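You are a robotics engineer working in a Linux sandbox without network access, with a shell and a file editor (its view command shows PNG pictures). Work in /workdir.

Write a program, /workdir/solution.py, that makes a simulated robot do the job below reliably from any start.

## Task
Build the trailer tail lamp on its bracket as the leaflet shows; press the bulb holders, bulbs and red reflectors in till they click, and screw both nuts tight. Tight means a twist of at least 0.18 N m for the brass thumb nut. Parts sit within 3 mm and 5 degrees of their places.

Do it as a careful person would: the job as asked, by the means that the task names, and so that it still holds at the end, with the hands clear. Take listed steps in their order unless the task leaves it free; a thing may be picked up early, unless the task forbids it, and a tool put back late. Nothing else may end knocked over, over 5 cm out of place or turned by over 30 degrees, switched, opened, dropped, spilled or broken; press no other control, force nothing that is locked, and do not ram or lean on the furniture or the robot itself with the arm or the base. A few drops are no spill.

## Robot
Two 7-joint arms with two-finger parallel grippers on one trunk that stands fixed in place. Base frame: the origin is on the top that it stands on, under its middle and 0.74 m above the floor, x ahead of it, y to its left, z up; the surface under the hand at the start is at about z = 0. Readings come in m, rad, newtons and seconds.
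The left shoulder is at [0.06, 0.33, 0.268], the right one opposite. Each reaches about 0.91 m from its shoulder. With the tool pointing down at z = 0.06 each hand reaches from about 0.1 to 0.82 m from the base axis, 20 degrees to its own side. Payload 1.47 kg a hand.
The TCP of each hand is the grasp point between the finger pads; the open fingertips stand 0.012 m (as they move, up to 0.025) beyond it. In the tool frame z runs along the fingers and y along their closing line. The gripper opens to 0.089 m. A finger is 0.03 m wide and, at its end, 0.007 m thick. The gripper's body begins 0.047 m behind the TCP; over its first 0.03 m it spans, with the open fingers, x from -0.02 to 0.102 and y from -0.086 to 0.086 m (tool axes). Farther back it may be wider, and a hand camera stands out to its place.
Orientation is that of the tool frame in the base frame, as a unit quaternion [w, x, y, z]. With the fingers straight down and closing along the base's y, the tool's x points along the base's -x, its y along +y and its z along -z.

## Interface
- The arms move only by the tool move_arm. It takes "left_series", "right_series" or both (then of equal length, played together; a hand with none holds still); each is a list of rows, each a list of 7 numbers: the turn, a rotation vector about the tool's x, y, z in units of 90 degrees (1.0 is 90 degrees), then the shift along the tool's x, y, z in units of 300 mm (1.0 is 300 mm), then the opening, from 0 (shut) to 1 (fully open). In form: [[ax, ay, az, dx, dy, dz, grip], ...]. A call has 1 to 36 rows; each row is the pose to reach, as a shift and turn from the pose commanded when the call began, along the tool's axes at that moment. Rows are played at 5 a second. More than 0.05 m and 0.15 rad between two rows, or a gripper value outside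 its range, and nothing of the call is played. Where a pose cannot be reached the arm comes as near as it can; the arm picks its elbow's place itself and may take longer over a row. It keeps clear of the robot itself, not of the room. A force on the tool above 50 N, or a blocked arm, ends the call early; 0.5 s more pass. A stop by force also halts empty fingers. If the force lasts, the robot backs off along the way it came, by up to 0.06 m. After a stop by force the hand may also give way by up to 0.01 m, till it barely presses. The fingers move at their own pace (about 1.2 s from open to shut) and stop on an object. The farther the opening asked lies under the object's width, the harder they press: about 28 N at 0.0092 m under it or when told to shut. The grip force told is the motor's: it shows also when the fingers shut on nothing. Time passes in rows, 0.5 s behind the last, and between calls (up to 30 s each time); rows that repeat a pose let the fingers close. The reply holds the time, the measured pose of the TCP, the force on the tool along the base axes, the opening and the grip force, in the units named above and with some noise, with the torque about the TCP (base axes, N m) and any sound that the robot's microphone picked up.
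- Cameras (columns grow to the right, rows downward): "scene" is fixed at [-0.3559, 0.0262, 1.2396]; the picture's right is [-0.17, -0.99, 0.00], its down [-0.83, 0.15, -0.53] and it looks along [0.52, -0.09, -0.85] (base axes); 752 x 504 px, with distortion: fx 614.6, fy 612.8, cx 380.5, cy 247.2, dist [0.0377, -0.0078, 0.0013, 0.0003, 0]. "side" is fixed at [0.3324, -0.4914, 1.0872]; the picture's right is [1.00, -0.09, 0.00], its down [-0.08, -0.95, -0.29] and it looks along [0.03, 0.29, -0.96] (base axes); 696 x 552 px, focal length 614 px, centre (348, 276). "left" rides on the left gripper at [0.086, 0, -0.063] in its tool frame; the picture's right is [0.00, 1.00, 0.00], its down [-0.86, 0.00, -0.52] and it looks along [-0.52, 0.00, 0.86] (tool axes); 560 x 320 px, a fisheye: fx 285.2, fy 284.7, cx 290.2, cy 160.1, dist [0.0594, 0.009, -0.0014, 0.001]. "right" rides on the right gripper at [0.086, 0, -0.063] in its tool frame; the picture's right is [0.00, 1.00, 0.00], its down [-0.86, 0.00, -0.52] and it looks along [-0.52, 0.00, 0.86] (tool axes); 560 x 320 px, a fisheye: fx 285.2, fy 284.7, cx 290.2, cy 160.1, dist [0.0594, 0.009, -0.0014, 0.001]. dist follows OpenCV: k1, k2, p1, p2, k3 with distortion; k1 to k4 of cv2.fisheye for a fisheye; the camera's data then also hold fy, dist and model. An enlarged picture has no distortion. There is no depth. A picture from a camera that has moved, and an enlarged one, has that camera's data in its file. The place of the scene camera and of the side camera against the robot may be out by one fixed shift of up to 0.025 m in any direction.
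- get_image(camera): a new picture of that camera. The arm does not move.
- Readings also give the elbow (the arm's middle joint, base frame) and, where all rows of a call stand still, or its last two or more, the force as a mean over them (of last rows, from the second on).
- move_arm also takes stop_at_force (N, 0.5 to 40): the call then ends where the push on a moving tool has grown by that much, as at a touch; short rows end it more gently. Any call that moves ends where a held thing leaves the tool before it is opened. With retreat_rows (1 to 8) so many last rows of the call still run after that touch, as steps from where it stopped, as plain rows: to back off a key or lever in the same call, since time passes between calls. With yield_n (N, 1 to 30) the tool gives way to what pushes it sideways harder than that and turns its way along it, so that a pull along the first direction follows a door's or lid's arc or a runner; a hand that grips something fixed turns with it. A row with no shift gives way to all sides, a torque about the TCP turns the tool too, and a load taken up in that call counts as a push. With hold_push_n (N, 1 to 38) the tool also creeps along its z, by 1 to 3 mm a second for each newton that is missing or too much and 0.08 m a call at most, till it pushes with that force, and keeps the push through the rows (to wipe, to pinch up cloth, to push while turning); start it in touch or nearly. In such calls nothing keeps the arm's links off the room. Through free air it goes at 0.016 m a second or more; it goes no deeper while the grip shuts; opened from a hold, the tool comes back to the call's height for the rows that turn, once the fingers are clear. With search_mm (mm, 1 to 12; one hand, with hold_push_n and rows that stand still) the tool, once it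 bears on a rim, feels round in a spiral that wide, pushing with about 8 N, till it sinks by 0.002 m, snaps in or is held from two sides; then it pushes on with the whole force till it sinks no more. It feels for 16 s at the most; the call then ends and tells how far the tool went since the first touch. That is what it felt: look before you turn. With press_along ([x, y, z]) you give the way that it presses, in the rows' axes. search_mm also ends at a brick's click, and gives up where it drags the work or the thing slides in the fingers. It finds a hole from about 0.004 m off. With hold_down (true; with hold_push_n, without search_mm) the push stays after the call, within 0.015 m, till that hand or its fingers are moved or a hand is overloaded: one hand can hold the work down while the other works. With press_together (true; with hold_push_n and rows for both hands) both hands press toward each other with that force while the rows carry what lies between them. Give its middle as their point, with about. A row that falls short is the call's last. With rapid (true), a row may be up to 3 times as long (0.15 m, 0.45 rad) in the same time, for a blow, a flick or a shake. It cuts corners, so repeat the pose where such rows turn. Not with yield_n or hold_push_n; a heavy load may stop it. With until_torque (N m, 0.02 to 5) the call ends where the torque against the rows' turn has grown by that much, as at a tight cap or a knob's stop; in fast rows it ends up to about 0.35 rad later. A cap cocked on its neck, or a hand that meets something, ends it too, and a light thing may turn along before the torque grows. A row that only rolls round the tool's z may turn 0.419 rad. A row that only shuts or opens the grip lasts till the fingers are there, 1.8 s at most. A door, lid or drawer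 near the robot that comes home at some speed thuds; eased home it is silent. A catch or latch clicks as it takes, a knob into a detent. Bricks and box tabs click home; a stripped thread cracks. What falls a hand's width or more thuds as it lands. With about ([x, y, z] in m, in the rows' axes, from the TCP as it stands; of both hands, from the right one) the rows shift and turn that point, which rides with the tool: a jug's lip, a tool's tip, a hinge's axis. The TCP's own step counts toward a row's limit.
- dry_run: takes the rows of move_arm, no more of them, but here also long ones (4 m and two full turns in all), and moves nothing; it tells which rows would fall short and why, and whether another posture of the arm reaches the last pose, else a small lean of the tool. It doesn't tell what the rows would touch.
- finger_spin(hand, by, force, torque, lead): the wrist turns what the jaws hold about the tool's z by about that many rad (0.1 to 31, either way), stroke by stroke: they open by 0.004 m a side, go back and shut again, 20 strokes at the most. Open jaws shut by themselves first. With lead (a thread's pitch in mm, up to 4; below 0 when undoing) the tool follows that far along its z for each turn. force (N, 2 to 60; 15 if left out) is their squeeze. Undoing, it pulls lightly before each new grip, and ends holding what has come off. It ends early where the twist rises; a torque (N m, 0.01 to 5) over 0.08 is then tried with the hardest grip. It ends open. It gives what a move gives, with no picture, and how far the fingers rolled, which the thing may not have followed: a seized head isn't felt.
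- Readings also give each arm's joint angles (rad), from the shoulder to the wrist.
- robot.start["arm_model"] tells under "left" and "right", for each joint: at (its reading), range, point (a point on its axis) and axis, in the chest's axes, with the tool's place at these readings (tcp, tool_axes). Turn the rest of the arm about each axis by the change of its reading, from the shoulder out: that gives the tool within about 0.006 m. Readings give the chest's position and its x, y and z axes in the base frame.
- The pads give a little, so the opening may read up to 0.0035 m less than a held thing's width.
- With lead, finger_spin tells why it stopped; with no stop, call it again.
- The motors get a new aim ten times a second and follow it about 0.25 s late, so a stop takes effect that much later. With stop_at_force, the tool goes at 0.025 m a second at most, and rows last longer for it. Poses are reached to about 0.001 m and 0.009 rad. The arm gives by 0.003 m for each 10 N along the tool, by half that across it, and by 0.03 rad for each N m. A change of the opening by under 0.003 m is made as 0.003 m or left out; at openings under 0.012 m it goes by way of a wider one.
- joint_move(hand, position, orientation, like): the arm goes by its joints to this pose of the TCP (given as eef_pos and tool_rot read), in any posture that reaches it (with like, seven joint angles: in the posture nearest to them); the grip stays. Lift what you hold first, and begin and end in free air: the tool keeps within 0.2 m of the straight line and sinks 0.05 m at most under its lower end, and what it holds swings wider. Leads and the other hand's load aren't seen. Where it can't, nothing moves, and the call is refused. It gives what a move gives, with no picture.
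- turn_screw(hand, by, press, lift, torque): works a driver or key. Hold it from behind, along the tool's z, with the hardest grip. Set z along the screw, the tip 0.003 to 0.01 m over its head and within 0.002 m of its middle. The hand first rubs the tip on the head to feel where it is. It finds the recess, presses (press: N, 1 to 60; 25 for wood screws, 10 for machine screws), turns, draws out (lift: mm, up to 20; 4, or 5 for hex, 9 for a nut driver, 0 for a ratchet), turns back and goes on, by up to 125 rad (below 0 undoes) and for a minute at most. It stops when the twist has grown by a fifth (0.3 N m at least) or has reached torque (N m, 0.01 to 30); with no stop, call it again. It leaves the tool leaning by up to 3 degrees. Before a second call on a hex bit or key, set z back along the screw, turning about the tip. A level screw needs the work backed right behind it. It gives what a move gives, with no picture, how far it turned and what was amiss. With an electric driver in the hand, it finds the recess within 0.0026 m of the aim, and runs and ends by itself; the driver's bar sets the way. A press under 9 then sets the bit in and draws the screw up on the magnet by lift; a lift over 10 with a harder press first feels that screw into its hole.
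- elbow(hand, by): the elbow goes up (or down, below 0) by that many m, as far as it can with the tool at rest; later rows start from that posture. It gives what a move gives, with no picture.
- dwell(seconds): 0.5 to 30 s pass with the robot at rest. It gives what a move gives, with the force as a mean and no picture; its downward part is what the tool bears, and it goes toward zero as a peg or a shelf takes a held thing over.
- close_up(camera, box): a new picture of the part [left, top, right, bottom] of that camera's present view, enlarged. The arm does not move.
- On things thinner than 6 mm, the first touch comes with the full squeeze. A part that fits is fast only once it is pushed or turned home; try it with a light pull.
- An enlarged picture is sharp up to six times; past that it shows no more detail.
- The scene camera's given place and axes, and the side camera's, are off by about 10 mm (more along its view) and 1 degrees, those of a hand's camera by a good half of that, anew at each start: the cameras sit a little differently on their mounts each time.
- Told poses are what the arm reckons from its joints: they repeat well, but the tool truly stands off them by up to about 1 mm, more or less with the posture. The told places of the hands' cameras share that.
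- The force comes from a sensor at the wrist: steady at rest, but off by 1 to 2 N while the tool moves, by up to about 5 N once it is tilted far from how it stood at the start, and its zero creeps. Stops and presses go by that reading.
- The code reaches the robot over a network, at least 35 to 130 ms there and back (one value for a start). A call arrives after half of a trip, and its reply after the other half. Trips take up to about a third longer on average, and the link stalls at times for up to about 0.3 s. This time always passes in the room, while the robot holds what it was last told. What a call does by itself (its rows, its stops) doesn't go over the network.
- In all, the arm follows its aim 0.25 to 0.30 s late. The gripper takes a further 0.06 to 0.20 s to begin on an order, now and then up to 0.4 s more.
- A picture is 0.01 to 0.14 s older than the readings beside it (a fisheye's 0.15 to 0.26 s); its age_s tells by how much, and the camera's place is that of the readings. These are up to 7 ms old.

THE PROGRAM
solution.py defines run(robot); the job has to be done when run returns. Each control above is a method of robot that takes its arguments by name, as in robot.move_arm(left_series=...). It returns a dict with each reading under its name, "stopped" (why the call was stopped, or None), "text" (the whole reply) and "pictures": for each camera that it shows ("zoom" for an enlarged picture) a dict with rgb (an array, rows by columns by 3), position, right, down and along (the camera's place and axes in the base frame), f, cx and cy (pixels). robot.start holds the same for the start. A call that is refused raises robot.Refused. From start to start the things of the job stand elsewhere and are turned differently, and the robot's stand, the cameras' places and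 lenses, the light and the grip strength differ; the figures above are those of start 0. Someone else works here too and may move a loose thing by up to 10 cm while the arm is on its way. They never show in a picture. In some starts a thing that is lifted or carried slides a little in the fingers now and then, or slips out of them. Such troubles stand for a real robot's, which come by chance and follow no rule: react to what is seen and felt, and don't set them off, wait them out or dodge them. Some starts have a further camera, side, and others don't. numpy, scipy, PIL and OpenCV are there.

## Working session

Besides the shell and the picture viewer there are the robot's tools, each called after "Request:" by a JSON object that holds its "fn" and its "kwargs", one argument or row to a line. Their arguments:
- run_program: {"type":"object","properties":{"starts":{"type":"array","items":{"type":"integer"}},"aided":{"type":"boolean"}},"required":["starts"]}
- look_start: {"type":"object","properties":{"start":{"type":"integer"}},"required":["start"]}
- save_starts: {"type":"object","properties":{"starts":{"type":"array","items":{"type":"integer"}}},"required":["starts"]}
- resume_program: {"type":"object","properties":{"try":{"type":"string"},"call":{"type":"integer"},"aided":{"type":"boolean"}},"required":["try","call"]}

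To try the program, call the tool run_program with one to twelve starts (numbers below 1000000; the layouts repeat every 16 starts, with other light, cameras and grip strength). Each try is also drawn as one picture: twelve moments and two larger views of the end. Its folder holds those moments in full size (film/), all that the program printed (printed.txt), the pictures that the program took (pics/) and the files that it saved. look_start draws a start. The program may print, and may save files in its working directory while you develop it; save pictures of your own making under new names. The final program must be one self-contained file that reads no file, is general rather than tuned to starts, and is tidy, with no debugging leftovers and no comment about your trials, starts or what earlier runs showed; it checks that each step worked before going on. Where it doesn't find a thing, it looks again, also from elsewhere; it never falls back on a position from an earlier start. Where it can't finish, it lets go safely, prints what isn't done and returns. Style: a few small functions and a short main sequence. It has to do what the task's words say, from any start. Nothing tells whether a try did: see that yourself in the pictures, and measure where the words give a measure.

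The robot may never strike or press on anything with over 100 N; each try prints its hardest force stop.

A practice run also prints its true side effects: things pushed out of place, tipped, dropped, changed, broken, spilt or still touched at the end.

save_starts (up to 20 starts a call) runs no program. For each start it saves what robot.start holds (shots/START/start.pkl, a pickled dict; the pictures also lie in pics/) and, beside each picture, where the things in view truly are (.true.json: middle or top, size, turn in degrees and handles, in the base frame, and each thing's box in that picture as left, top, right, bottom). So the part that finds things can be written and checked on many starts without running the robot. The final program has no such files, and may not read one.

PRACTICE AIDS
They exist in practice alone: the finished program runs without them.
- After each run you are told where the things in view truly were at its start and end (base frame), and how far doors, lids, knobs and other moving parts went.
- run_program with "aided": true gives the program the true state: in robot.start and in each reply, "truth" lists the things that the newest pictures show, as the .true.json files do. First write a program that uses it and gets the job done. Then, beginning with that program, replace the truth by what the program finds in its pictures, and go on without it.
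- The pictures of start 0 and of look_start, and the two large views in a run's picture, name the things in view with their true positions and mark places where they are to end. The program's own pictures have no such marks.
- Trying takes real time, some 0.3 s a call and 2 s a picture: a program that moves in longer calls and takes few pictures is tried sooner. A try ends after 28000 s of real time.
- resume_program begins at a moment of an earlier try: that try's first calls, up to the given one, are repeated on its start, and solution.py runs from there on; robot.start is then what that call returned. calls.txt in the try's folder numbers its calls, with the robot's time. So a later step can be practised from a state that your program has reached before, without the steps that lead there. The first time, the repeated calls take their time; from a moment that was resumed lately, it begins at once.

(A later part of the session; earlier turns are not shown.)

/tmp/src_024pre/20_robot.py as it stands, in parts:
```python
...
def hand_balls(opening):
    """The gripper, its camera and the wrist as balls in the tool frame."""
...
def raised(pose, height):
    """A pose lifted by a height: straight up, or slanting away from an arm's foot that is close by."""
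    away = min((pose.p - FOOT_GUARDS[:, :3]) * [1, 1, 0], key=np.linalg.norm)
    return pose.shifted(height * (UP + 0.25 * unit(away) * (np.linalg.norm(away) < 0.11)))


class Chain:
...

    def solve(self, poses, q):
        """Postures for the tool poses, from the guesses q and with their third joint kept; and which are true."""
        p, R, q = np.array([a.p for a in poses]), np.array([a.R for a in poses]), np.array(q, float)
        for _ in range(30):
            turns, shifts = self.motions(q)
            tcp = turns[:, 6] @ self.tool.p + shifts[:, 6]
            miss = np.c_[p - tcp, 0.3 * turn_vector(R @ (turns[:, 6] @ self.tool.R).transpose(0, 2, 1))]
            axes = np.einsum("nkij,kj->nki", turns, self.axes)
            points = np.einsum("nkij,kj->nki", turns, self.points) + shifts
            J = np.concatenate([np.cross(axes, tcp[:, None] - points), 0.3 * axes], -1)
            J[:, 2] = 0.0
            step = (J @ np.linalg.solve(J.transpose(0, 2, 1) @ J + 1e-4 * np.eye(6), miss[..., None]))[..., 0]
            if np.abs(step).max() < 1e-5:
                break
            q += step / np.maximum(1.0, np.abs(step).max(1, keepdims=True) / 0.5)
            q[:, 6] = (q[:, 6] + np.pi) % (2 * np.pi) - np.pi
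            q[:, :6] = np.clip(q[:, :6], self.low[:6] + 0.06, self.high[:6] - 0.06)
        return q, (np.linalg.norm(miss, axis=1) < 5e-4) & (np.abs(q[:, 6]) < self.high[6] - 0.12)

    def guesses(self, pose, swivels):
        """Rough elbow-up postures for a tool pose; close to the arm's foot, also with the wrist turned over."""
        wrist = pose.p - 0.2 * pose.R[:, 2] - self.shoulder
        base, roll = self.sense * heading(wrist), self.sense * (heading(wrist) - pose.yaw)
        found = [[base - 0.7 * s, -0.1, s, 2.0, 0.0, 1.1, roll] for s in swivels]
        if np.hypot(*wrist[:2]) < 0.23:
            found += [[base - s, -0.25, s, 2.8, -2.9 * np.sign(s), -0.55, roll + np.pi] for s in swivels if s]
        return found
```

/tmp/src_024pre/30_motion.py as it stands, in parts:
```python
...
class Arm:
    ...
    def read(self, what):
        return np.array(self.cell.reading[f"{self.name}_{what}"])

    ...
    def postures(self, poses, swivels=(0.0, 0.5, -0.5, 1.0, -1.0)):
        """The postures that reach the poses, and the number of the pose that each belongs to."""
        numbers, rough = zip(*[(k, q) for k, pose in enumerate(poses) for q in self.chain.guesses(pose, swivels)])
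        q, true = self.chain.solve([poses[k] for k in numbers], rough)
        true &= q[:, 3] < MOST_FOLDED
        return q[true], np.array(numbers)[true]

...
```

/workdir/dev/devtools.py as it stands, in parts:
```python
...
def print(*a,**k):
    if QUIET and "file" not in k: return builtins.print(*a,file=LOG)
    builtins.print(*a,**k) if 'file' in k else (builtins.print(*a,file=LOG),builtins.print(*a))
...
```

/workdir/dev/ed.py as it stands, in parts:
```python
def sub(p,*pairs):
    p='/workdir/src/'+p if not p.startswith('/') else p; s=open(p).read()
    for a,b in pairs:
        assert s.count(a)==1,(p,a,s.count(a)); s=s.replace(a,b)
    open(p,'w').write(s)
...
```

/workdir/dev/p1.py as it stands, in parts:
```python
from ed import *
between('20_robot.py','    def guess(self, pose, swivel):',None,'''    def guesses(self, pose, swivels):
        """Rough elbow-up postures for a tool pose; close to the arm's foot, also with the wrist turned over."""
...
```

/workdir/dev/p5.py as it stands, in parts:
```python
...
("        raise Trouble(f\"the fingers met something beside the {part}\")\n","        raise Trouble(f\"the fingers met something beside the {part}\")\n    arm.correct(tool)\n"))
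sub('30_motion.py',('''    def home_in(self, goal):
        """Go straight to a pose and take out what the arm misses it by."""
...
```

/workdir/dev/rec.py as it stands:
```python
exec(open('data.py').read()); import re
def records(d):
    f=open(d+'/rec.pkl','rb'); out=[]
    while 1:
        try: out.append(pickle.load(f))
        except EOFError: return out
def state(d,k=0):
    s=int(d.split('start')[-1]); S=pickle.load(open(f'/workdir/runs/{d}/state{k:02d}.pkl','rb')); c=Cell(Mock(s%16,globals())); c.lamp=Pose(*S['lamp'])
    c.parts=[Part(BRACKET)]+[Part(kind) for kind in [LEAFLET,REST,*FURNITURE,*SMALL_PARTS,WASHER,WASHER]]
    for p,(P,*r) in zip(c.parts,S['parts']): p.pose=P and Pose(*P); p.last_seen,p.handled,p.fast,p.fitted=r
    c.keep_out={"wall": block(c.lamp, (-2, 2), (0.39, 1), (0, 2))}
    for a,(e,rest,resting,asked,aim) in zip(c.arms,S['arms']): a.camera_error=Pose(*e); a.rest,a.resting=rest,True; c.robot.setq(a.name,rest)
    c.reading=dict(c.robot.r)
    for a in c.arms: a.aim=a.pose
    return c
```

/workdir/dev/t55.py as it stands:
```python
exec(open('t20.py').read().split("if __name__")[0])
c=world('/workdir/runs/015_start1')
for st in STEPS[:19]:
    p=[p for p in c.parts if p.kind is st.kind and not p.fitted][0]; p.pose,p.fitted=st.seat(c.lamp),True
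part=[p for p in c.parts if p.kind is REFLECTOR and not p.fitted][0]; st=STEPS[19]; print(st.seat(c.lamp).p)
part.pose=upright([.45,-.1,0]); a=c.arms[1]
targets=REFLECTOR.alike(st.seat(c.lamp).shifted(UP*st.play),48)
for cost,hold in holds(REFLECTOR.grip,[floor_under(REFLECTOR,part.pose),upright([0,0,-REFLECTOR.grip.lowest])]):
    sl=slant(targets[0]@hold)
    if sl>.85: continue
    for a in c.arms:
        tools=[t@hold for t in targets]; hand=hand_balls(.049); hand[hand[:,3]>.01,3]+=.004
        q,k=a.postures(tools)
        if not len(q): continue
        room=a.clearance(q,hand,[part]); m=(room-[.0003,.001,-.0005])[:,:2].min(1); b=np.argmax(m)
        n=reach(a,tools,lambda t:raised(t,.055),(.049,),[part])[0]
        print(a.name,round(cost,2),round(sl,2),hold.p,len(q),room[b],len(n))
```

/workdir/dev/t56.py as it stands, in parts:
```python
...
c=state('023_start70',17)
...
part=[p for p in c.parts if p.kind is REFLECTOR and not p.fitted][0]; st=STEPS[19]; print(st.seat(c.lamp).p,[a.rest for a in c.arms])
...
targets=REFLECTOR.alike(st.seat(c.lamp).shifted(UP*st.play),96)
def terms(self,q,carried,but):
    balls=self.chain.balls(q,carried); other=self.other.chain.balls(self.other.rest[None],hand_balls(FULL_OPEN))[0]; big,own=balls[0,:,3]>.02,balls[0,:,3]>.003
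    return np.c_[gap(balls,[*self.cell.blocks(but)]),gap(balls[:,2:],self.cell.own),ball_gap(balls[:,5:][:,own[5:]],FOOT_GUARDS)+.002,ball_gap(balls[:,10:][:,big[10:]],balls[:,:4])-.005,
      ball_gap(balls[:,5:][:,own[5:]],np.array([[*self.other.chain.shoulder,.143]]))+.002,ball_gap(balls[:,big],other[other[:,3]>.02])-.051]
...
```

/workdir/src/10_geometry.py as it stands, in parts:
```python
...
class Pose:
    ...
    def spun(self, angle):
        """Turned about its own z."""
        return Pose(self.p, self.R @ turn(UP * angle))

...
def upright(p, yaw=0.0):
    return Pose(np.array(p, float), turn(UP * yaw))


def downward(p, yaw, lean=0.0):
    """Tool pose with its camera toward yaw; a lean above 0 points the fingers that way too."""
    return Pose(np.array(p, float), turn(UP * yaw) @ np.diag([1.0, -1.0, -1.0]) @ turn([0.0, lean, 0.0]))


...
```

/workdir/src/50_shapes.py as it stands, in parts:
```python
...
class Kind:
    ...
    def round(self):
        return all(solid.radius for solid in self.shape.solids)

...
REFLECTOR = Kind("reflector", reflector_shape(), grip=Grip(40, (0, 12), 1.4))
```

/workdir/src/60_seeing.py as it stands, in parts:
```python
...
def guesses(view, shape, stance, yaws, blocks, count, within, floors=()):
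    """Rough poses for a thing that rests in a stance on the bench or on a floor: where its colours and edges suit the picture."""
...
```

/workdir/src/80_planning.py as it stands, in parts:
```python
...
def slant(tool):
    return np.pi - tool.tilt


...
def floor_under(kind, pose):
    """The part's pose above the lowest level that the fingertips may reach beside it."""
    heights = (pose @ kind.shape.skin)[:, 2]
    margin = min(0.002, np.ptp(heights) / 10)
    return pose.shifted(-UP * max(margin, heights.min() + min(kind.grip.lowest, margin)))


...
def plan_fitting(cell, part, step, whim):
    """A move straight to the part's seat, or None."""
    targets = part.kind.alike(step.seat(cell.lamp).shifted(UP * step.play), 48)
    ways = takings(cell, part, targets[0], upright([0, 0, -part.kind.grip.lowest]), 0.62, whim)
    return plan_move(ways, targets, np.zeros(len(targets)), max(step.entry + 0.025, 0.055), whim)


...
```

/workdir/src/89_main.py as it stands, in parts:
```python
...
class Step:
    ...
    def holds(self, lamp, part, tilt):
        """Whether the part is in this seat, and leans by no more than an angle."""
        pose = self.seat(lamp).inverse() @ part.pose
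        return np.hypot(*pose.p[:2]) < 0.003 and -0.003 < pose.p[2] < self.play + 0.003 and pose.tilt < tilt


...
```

```bash
cd /workdir/dev; export OMP_NUM_THREADS=1 OPENBLAS_NUM_THREADS=1; python3 - <<'E'
exec(open('ed.py').read())
sub('20_robot.py',('''            q[:, 6] = (q[:, 6] + np.pi) % (2 * np.pi) - np.pi
            q[:, :6] = np.clip(q[:, :6], self.low[:6] + 0.06, self.high[:6] - 0.06)
        return q, (np.linalg.norm(miss, axis=1) < 5e-4) & (np.abs(q[:, 6]) < self.high[6] - 0.12)''',
'''            q[:, ::2] = (q[:, ::2] + np.pi) % (2 * np.pi) - np.pi
            q[:, 1::2] = np.clip(q[:, 1::2], self.low[1::2] + 0.06, self.high[1::2] - 0.06)
        return q, (np.linalg.norm(miss, axis=1) < 5e-4) & (np.abs(q[:, ::2]) < self.high[::2] - [0.06, 0.06, 0.06, 0.12]).all(1)'''),
('''[[base - s, -0.25, s, 2.8, -2.9 * np.sign(s), -0.55, roll + np.pi] for s in swivels if s]''','''[[base - 1.25 * s, -0.1, 1.25 * s, 2.75, np.pi, -0.6, roll + np.pi] for s in swivels if s]'''))
E
timeout 200 python3 -u t55.py | awk '$NF>0'; cat >> t55.py <<'E'
plan=plan_fitting(c,part,st,0); print(plan.cost,plan.arm.name,slant(plan.target@plan.hold),plan.above_target,plan.above_source)
E
timeout 200 python3 -u t55.py | tail -1
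```

```text
[ 0.1544 -0.3694  0.004 ]
right 1.52 0.79 [-0.0105  0.      0.0293] 116 [-0.0078 -0.0094  0.0021] 0Traceback (most recent call last):
  File "/workdir/dev/t55.py", line 18, in <module>
    plan=plan_fitting(c,part,st,0); print(plan.cost,plan.arm.name,slant(plan.target@plan.hold),plan.above_target,plan.above_source)
                                          ^^^^^^^^^
AttributeError: 'NoneType' object has no attribute 'cost'
```

```bash
cd /workdir/dev; export OMP_NUM_THREADS=1 OPENBLAS_NUM_THREADS=1; cat > t59.py <<'E'
exec(open('t56.py').read().split("print('things own")[0])
a=c.arms[1]
for cost,hold in list(holds(REFLECTOR.grip,[floor_under(REFLECTOR,part.pose),upright([0,0,-REFLECTOR.grip.lowest])]))[::2]:
    sl=slant(targets[0]@hold)
    if not .1<sl<.7: continue
    tools=[t@h for t in targets[::2] for h in(hold,hold.spun(np.pi))]; hand=hand_balls(.049); hand[hand[:,3]>.01,3]+=.004
    q,k=a.postures(tools); T=terms(a,q,hand,[part]); m=np.minimum(T[:,0]*3,T[:,1:].min(1))
    for b in np.argsort(-m)[:2]: print(round(cost,2),round(sl,2),hold.p.round(3),(T[b,:4]*1000).round(),'back',(-tools[k[b]].R[:2,2]).round(2),'cam',tools[k[b]].R[:2,0].round(2),q[b].round(1))
t=downward([.2,-.37,.03],0,-.39); g=a.chain.guesses(t,(.5,-.5,1,-1)); print(np.round(g,1)); print(*a.chain.solve([t]*len(g),g))
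E
timeout 200 python3 -u t59.py
```

```text
[ 0.1533 -0.3703  0.004 ] [array([-0.5, -0.5,  0. ,  1.3,  0. ,  1.7,  0. ]), array([-0.5, -0.5,  0. ,  1.3,  0. ,  1.7,  0. ])]
1.22 0.2 [-0.004  0.     0.028] [ 7. 14. -3. -1.] back [0.19 0.03] cam [0.97 0.13] [ 1.2 -0.2 -1.2  2.9  2.7 -0.6 -2.9]
1.22 0.2 [-0.004  0.     0.028] [ 7. 14. -3. -0.] back [0.19 0.03] cam [0.97 0.13] [-1.6 -0.2  1.2  2.9 -3.  -0.5  2.6]
1.56 0.2 [-0.014  0.     0.028] [ -3.  -6. -15.   5.] back [0.19 0.05] cam [-0.95 -0.25] [ 1.2 -0.1 -1.2  2.9  2.8 -0.5  0. ]
1.56 0.2 [-0.014  0.     0.028] [ -3.  -6. -15.  16.] back [0.19 0.05] cam [-0.95 -0.25] [ 0.5 -0.  -0.6  2.8  3.  -0.5 -0.2]
0.45 0.2 [0.008 0.    0.028] [  7. -10. -18.  -4.] back [0.19 0.05] cam [-0.95 -0.25] [ 0.5 -0.1 -0.6  2.9  2.9 -0.5 -0.1]
0.45 0.2 [0.008 0.    0.028] [ -5. -12. -20.  -3.] back [ 0.1  -0.17] cam [-0.49  0.85] [-1.3 -0.1  0.6  2.9 -2.9 -0.5  0.1]
1.27 0.2 [0.005 0.    0.028] [  0.   5. -12.  -8.] back [ 0.2 -0. ] cam [ 0.98 -0.  ] [-1.8 -0.4  1.2  2.9 -2.7 -0.6  2.1]
1.27 0.2 [0.005 0.    0.028] [ -2.   4. -12.  -8.] back [ 0.14 -0.14] cam [ 0.69 -0.69] [ 0.9 -0.4 -1.2  2.9  2.7 -0.6 -2.2]
1.47 0.39 [-0.01   0.     0.029] [ 4. 21.  7. 46.] back [ 0.38 -0.  ] cam [ 0.92 -0.  ] [ 0.9  0.4 -1.2  2.7 -2.7 -0.7  2.4]
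1.47 0.39 [-0.01   0.     0.029] [ 4. 21.  7. 48.] back [ 0.38 -0.  ] cam [ 0.92 -0.  ] [-1.3  0.4  1.2  2.7  2.6 -0.8 -2.6]
0.48 0.39 [0.003 0.    0.029] [ 3. 20.  7. 39.] back [ 0.35 -0.15] cam [ 0.85 -0.35] [ 0.7  0.4 -1.2  2.7 -2.7 -0.7  2.5]
0.48 0.39 [0.003 0.    0.029] [ 3. 20.  7. 50.] back [ 0.35 -0.15] cam [ 0.85 -0.35] [ 0.2  0.2 -0.6  2.7 -3.  -0.7  2.9]
1.36 0.39 [-0.    0.    0.03] [ 1. 23.  9. 41.] back [ 0.35 -0.15] cam [ 0.85 -0.35] [ 0.7  0.4 -1.2  2.7 -2.7 -0.7  2.5]
1.36 0.39 [-0.    0.    0.03] [ 1. 23.  9. 41.] back [ 0.35 -0.15] cam [ 0.85 -0.35] [-1.5  0.4  1.2  2.7  2.7 -0.7 -2.5]
0.5 0.59 [-0.003  0.     0.03 ] [ -4.   6. -13.  53.] back [0.55 0.07] cam [-0.82 -0.11] [-0.6  0.4  0.6  2.6  2.7 -0.8  0.3]
0.5 0.59 [-0.003  0.     0.03 ] [ -4.   6. -13.  36.] back [0.55 0.07] cam [-0.82 -0.11] [ 1.   0.8 -1.2  2.6 -2.5 -0.9 -1.1]
1.4 0.59 [-0.005  0.     0.03 ] [ -5.   7. -12.  44.] back [0.55 0.07] cam [-0.82 -0.11] [-1.1  0.9  1.2  2.7  2.3 -1.1  0.9]
1.4 0.59 [-0.005  0.     0.03 ] [-5. 16. -2. 78.] back [0.55 0.07] cam [0.82 0.11] [-0.6  0.4  0.6  2.6  2.7 -0.8 -2.9]
[[-0.5 -0.1  0.5  2.   0.   1.1 -0.2]
 [ 0.2 -0.1 -0.5  2.   0.   1.1 -0.2]
 [-0.9 -0.1  1.   2.   0.   1.1 -0.2]
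 [ 0.5 -0.1 -1.   2.   0.   1.1 -0.2]
 [-0.8 -0.1  0.6  2.8  3.1 -0.6  3. ]
 [ 0.4 -0.1 -0.6  2.8  3.1 -0.6  3. ]
 [-1.4 -0.1  1.2  2.8  3.1 -0.6  3. ]
 [ 1.1 -0.1 -1.2  2.8  3.1 -0.6  3. ]]
[[-0.5936 -0.3917  0.5     3.0418  0.1644  0.844  -0.2961]
 [ 0.2204 -0.3884 -0.5     3.0341 -0.3453  0.874   0.0668]
 [-0.9732 -0.5407  1.      3.0222  0.5044  0.9222 -0.5429]
 [ 0.6198 -0.5422 -1.      3.0081 -0.6491  0.9898  0.2933]
 [-0.6945  0.3373  0.625   2.5746  2.8078 -0.7158 -2.9001]
 [ 0.394   0.3404 -0.625   2.562  -2.975  -0.6905  2.7509]
 [-1.2052  0.647   1.25    2.6416  2.3803 -0.8945 -2.3697]
 [ 0.8804  0.636  -1.25    2.6168 -2.5117 -0.8161  2.1708]] [ True  True  True  True  True  True  True  True]
```

```bash
cd /workdir/dev; export OMP_NUM_THREADS=1 OPENBLAS_NUM_THREADS=1; cat > t59.py <<'E'
exec(open('t56.py').read().split("print('things own")[0])
a=c.arms[1]
for cost,hold in list(holds(REFLECTOR.grip,[floor_under(REFLECTOR,part.pose),upright([0,0,-REFLECTOR.grip.lowest])]))[::2]:
    sl=slant(targets[0]@hold)
    if not .3<sl<.5 or cost>1: continue
    tools=[t@h for t in targets[::2] for h in(hold,hold.spun(np.pi))]; hand=hand_balls(.049); hand[hand[:,3]>.01,3]+=.004
    q,k=a.postures(tools); T=terms(a,q,hand,[part]); m=np.minimum(T[:,0]*3,T[:,1:].min(1))
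    for b in np.argsort(-m)[:7]:
        x=q[b:b+1]; print('cam',tools[k[b]].R[:2,0].round(2))
        for h in (0,.022,.055):
            x,ok=a.chain.solve([raised(tools[k[b]],h)],x); print('  ',h,ok,x[0].round(2),(terms(a,x,hand,[part])[0,:4]*1000).round())
E
timeout 200 python3 -u t59.py
```

```text
[ 0.1533 -0.3703  0.004 ] [array([-0.5, -0.5,  0. ,  1.3,  0. ,  1.7,  0. ]), array([-0.5, -0.5,  0. ,  1.3,  0. ,  1.7,  0. ])]
cam [ 0.85 -0.35]
   0 [ True] [ 0.69  0.41 -1.25  2.75 -2.68 -0.72  2.5 ] [ 3. 20.  7. 39.]
   0.022 [ True] [ 0.74  0.25 -1.25  2.71 -2.88 -0.76  2.76] [ 8. 31.  5. 33.]
   0.055 [False] [ 0.84  0.   -1.25  2.67  3.14 -0.86  3.13] [18. 39. 13. 14.]
cam [ 0.85 -0.35]
   0 [ True] [ 0.17  0.21 -0.62  2.72 -2.99 -0.66  2.93] [ 3. 20.  7. 50.]
   0.022 [False] [ 0.19  0.12 -0.62  2.7  -3.07 -0.74  3.03] [ 8. 31.  5. 42.]
   0.055 [False] [ 0.22  0.   -0.62  2.67  3.14 -0.86  3.13] [18. 39. 13. 25.]
cam [ 0.85 -0.35]
   0 [ True] [-1.49  0.41  1.25  2.75  2.67 -0.72 -2.51] [ 3. 20.  7. 39.]
   0.022 [ True] [-1.54  0.25  1.25  2.71  2.87 -0.76 -2.77] [ 8. 31.  5. 34.]
   0.055 [False] [-1.65  0.    1.25  2.67  3.14 -0.86  3.14] [18. 39. 13. 15.]
cam [ 0.8  -0.46]
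   0 [ True] [ 0.62  0.4  -1.25  2.75 -2.65 -0.73  2.53] [-0. 17.  7. 39.]
   0.022 [ True] [ 0.67  0.25 -1.25  2.72 -2.85 -0.77  2.79] [ 5. 31.  6. 34.]
   0.055 [False] [ 0.78 -0.   -1.25  2.67 -3.12 -0.86 -3.11] [17. 39. 14. 15.]
cam [ 0.8  -0.46]
   0 [ True] [-1.56  0.41  1.25  2.75  2.7  -0.71 -2.47] [-0. 17.  7. 38.]
   0.022 [ True] [-1.61  0.25  1.25  2.71  2.9  -0.76 -2.73] [ 5. 31.  6. 33.]
   0.055 [False] [-1.72 -0.    1.25  2.67 -3.11 -0.86 -3.11] [17. 39. 14. 14.]
cam [ 0.92 -0.  ]
   0 [ True] [ 0.9   0.39 -1.25  2.75 -2.79 -0.68  2.42] [-2. 11. -5. 35.]
   0.022 [False] [ 0.95  0.23 -1.25  2.72 -3.   -0.73  2.69] [14. 28. -6. 31.]
   0.055 [False] [ 1.06 -0.05 -1.25  2.69  2.99 -0.86  3.08] [26. 36.  2. 13.]
cam [ 0.92 -0.  ]
   0 [ True] [-1.28  0.38  1.25  2.77  2.6  -0.74 -2.63] [-2. 11. -5. 36.]
   0.022 [ True] [-1.35  0.22  1.25  2.73  2.8  -0.77 -2.9 ] [14. 28. -6. 33.]
   0.055 [False] [-1.48 -0.04  1.25  2.68  3.08 -0.85  2.96] [26. 36.  2. 17.]
```

```bash
cd /workdir/dev; export OMP_NUM_THREADS=1 OPENBLAS_NUM_THREADS=1; python3 - <<'E'
exec(open('ed.py').read())
sub('20_robot.py',('''    def solve(self, poses, q):
        """Postures for the tool poses, from the guesses q and with their third joint kept; and which are true."""''',
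'''    def solve(self, poses, q, keep_swivel=False):
        """Postures for the tool poses, near the guesses q; and which of them are true."""'''),
('            J[:, 2] = 0.0\n','            J[:, 2] *= not keep_swivel\n'))
sub('30_motion.py',('for k in numbers], rough)','for k in numbers], rough, keep_swivel=True)'))
E
timeout 200 python3 -u t59.py | head -16;  timeout 200 python3 -u t55.py | tail -1
```

```text
[ 0.1533 -0.3703  0.004 ] [array([-0.5, -0.5,  0. ,  1.3,  0. ,  1.7,  0. ]), array([-0.5, -0.5,  0. ,  1.3,  0. ,  1.7,  0. ])]
cam [ 0.85 -0.35]
   0 [ True] [ 0.69  0.41 -1.25  2.75 -2.68 -0.72  2.5 ] [ 3. 20.  7. 39.]
   0.022 [ True] [ 0.83  0.35 -1.39  2.72 -2.77 -0.79  2.61] [ 8. 31.  5. 33.]
   0.055 [ True] [ 1.12  0.26 -1.65  2.68 -2.9  -0.89  2.76] [18. 39. 13. 13.]
cam [ 0.85 -0.35]
   0 [ True] [ 0.17  0.21 -0.62  2.72 -2.99 -0.66  2.93] [ 3. 20.  7. 50.]
   0.022 [False] [ 0.22  0.12 -0.65  2.7  -3.06 -0.74  3.02] [ 8. 31.  5. 41.]
   0.055 [False] [ 0.26  0.   -0.67  2.67  3.14 -0.86  3.13] [18. 39. 13. 24.]
cam [ 0.85 -0.35]
   0 [ True] [-1.49  0.41  1.25  2.75  2.67 -0.72 -2.51] [ 3. 20.  7. 39.]
   0.022 [ True] [-1.64  0.35  1.39  2.73  2.76 -0.79 -2.62] [ 8. 31.  5. 33.]
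   0.055 [ True] [-1.92  0.26  1.64  2.68  2.89 -0.89 -2.77] [18. 39. 13. 13.]
cam [ 0.8  -0.46]
   0 [ True] [ 0.62  0.4  -1.25  2.75 -2.65 -0.73  2.53] [-0. 17.  7. 39.]
   0.022 [ True] [ 0.77  0.34 -1.39  2.73 -2.75 -0.8   2.65] [ 5. 31.  6. 33.]
right 1.52 0.79 [-0.0105  0.      0.0293] 116 [-0.0078 -0.0094  0.0021] 0Traceback (most recent call last):
  File "/workdir/dev/t59.py", line 11, in <module>
    x,ok=a.chain.solve([raised(tools[k[b]],h)],x); print('  ',h,ok,x[0].round(2),(terms(a,x,hand,[part])[0,:4]*1000).round())
                                                   ~~~~~^^^^^^^^^^^^^^^^^^^^^^^^^^^^^^^^^^^^^^^^^^^^^^^^^^^^^^^^^^^^^^^^^^^^^
BrokenPipeError: [Errno 32] Broken pipe
Traceback (most recent call last):
  File "/workdir/dev/t55.py", line 18, in <module>
    plan=plan_fitting(c,part,st,0); print(plan.cost,plan.arm.name,slant(plan.target@plan.hold),plan.above_target,plan.above_source)
                                          ^^^^^^^^^
AttributeError: 'NoneType' object has no attribute 'cost'
```

```bash
cd /workdir/dev; export OMP_NUM_THREADS=1 OPENBLAS_NUM_THREADS=1; sed -i 's/upright(\[.45,-.1,0\])/upright([.33,.08,0])/' t55.py; timeout 200 python3 -u t55.py | awk '$NF>0'
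```

```text
[ 0.1544 -0.3694  0.004 ]
right 1.47 0.39 [-0.0097  0.      0.0295] 51 [0.0036 0.0078 0.0115] 4
right 0.48 0.39 [0.0028 0.     0.0292] 46 [0.003  0.0076 0.0113] 2
right 1.36 0.39 [-0.0001  0.      0.0297] 48 [0.0008 0.0103 0.0117] 2
```

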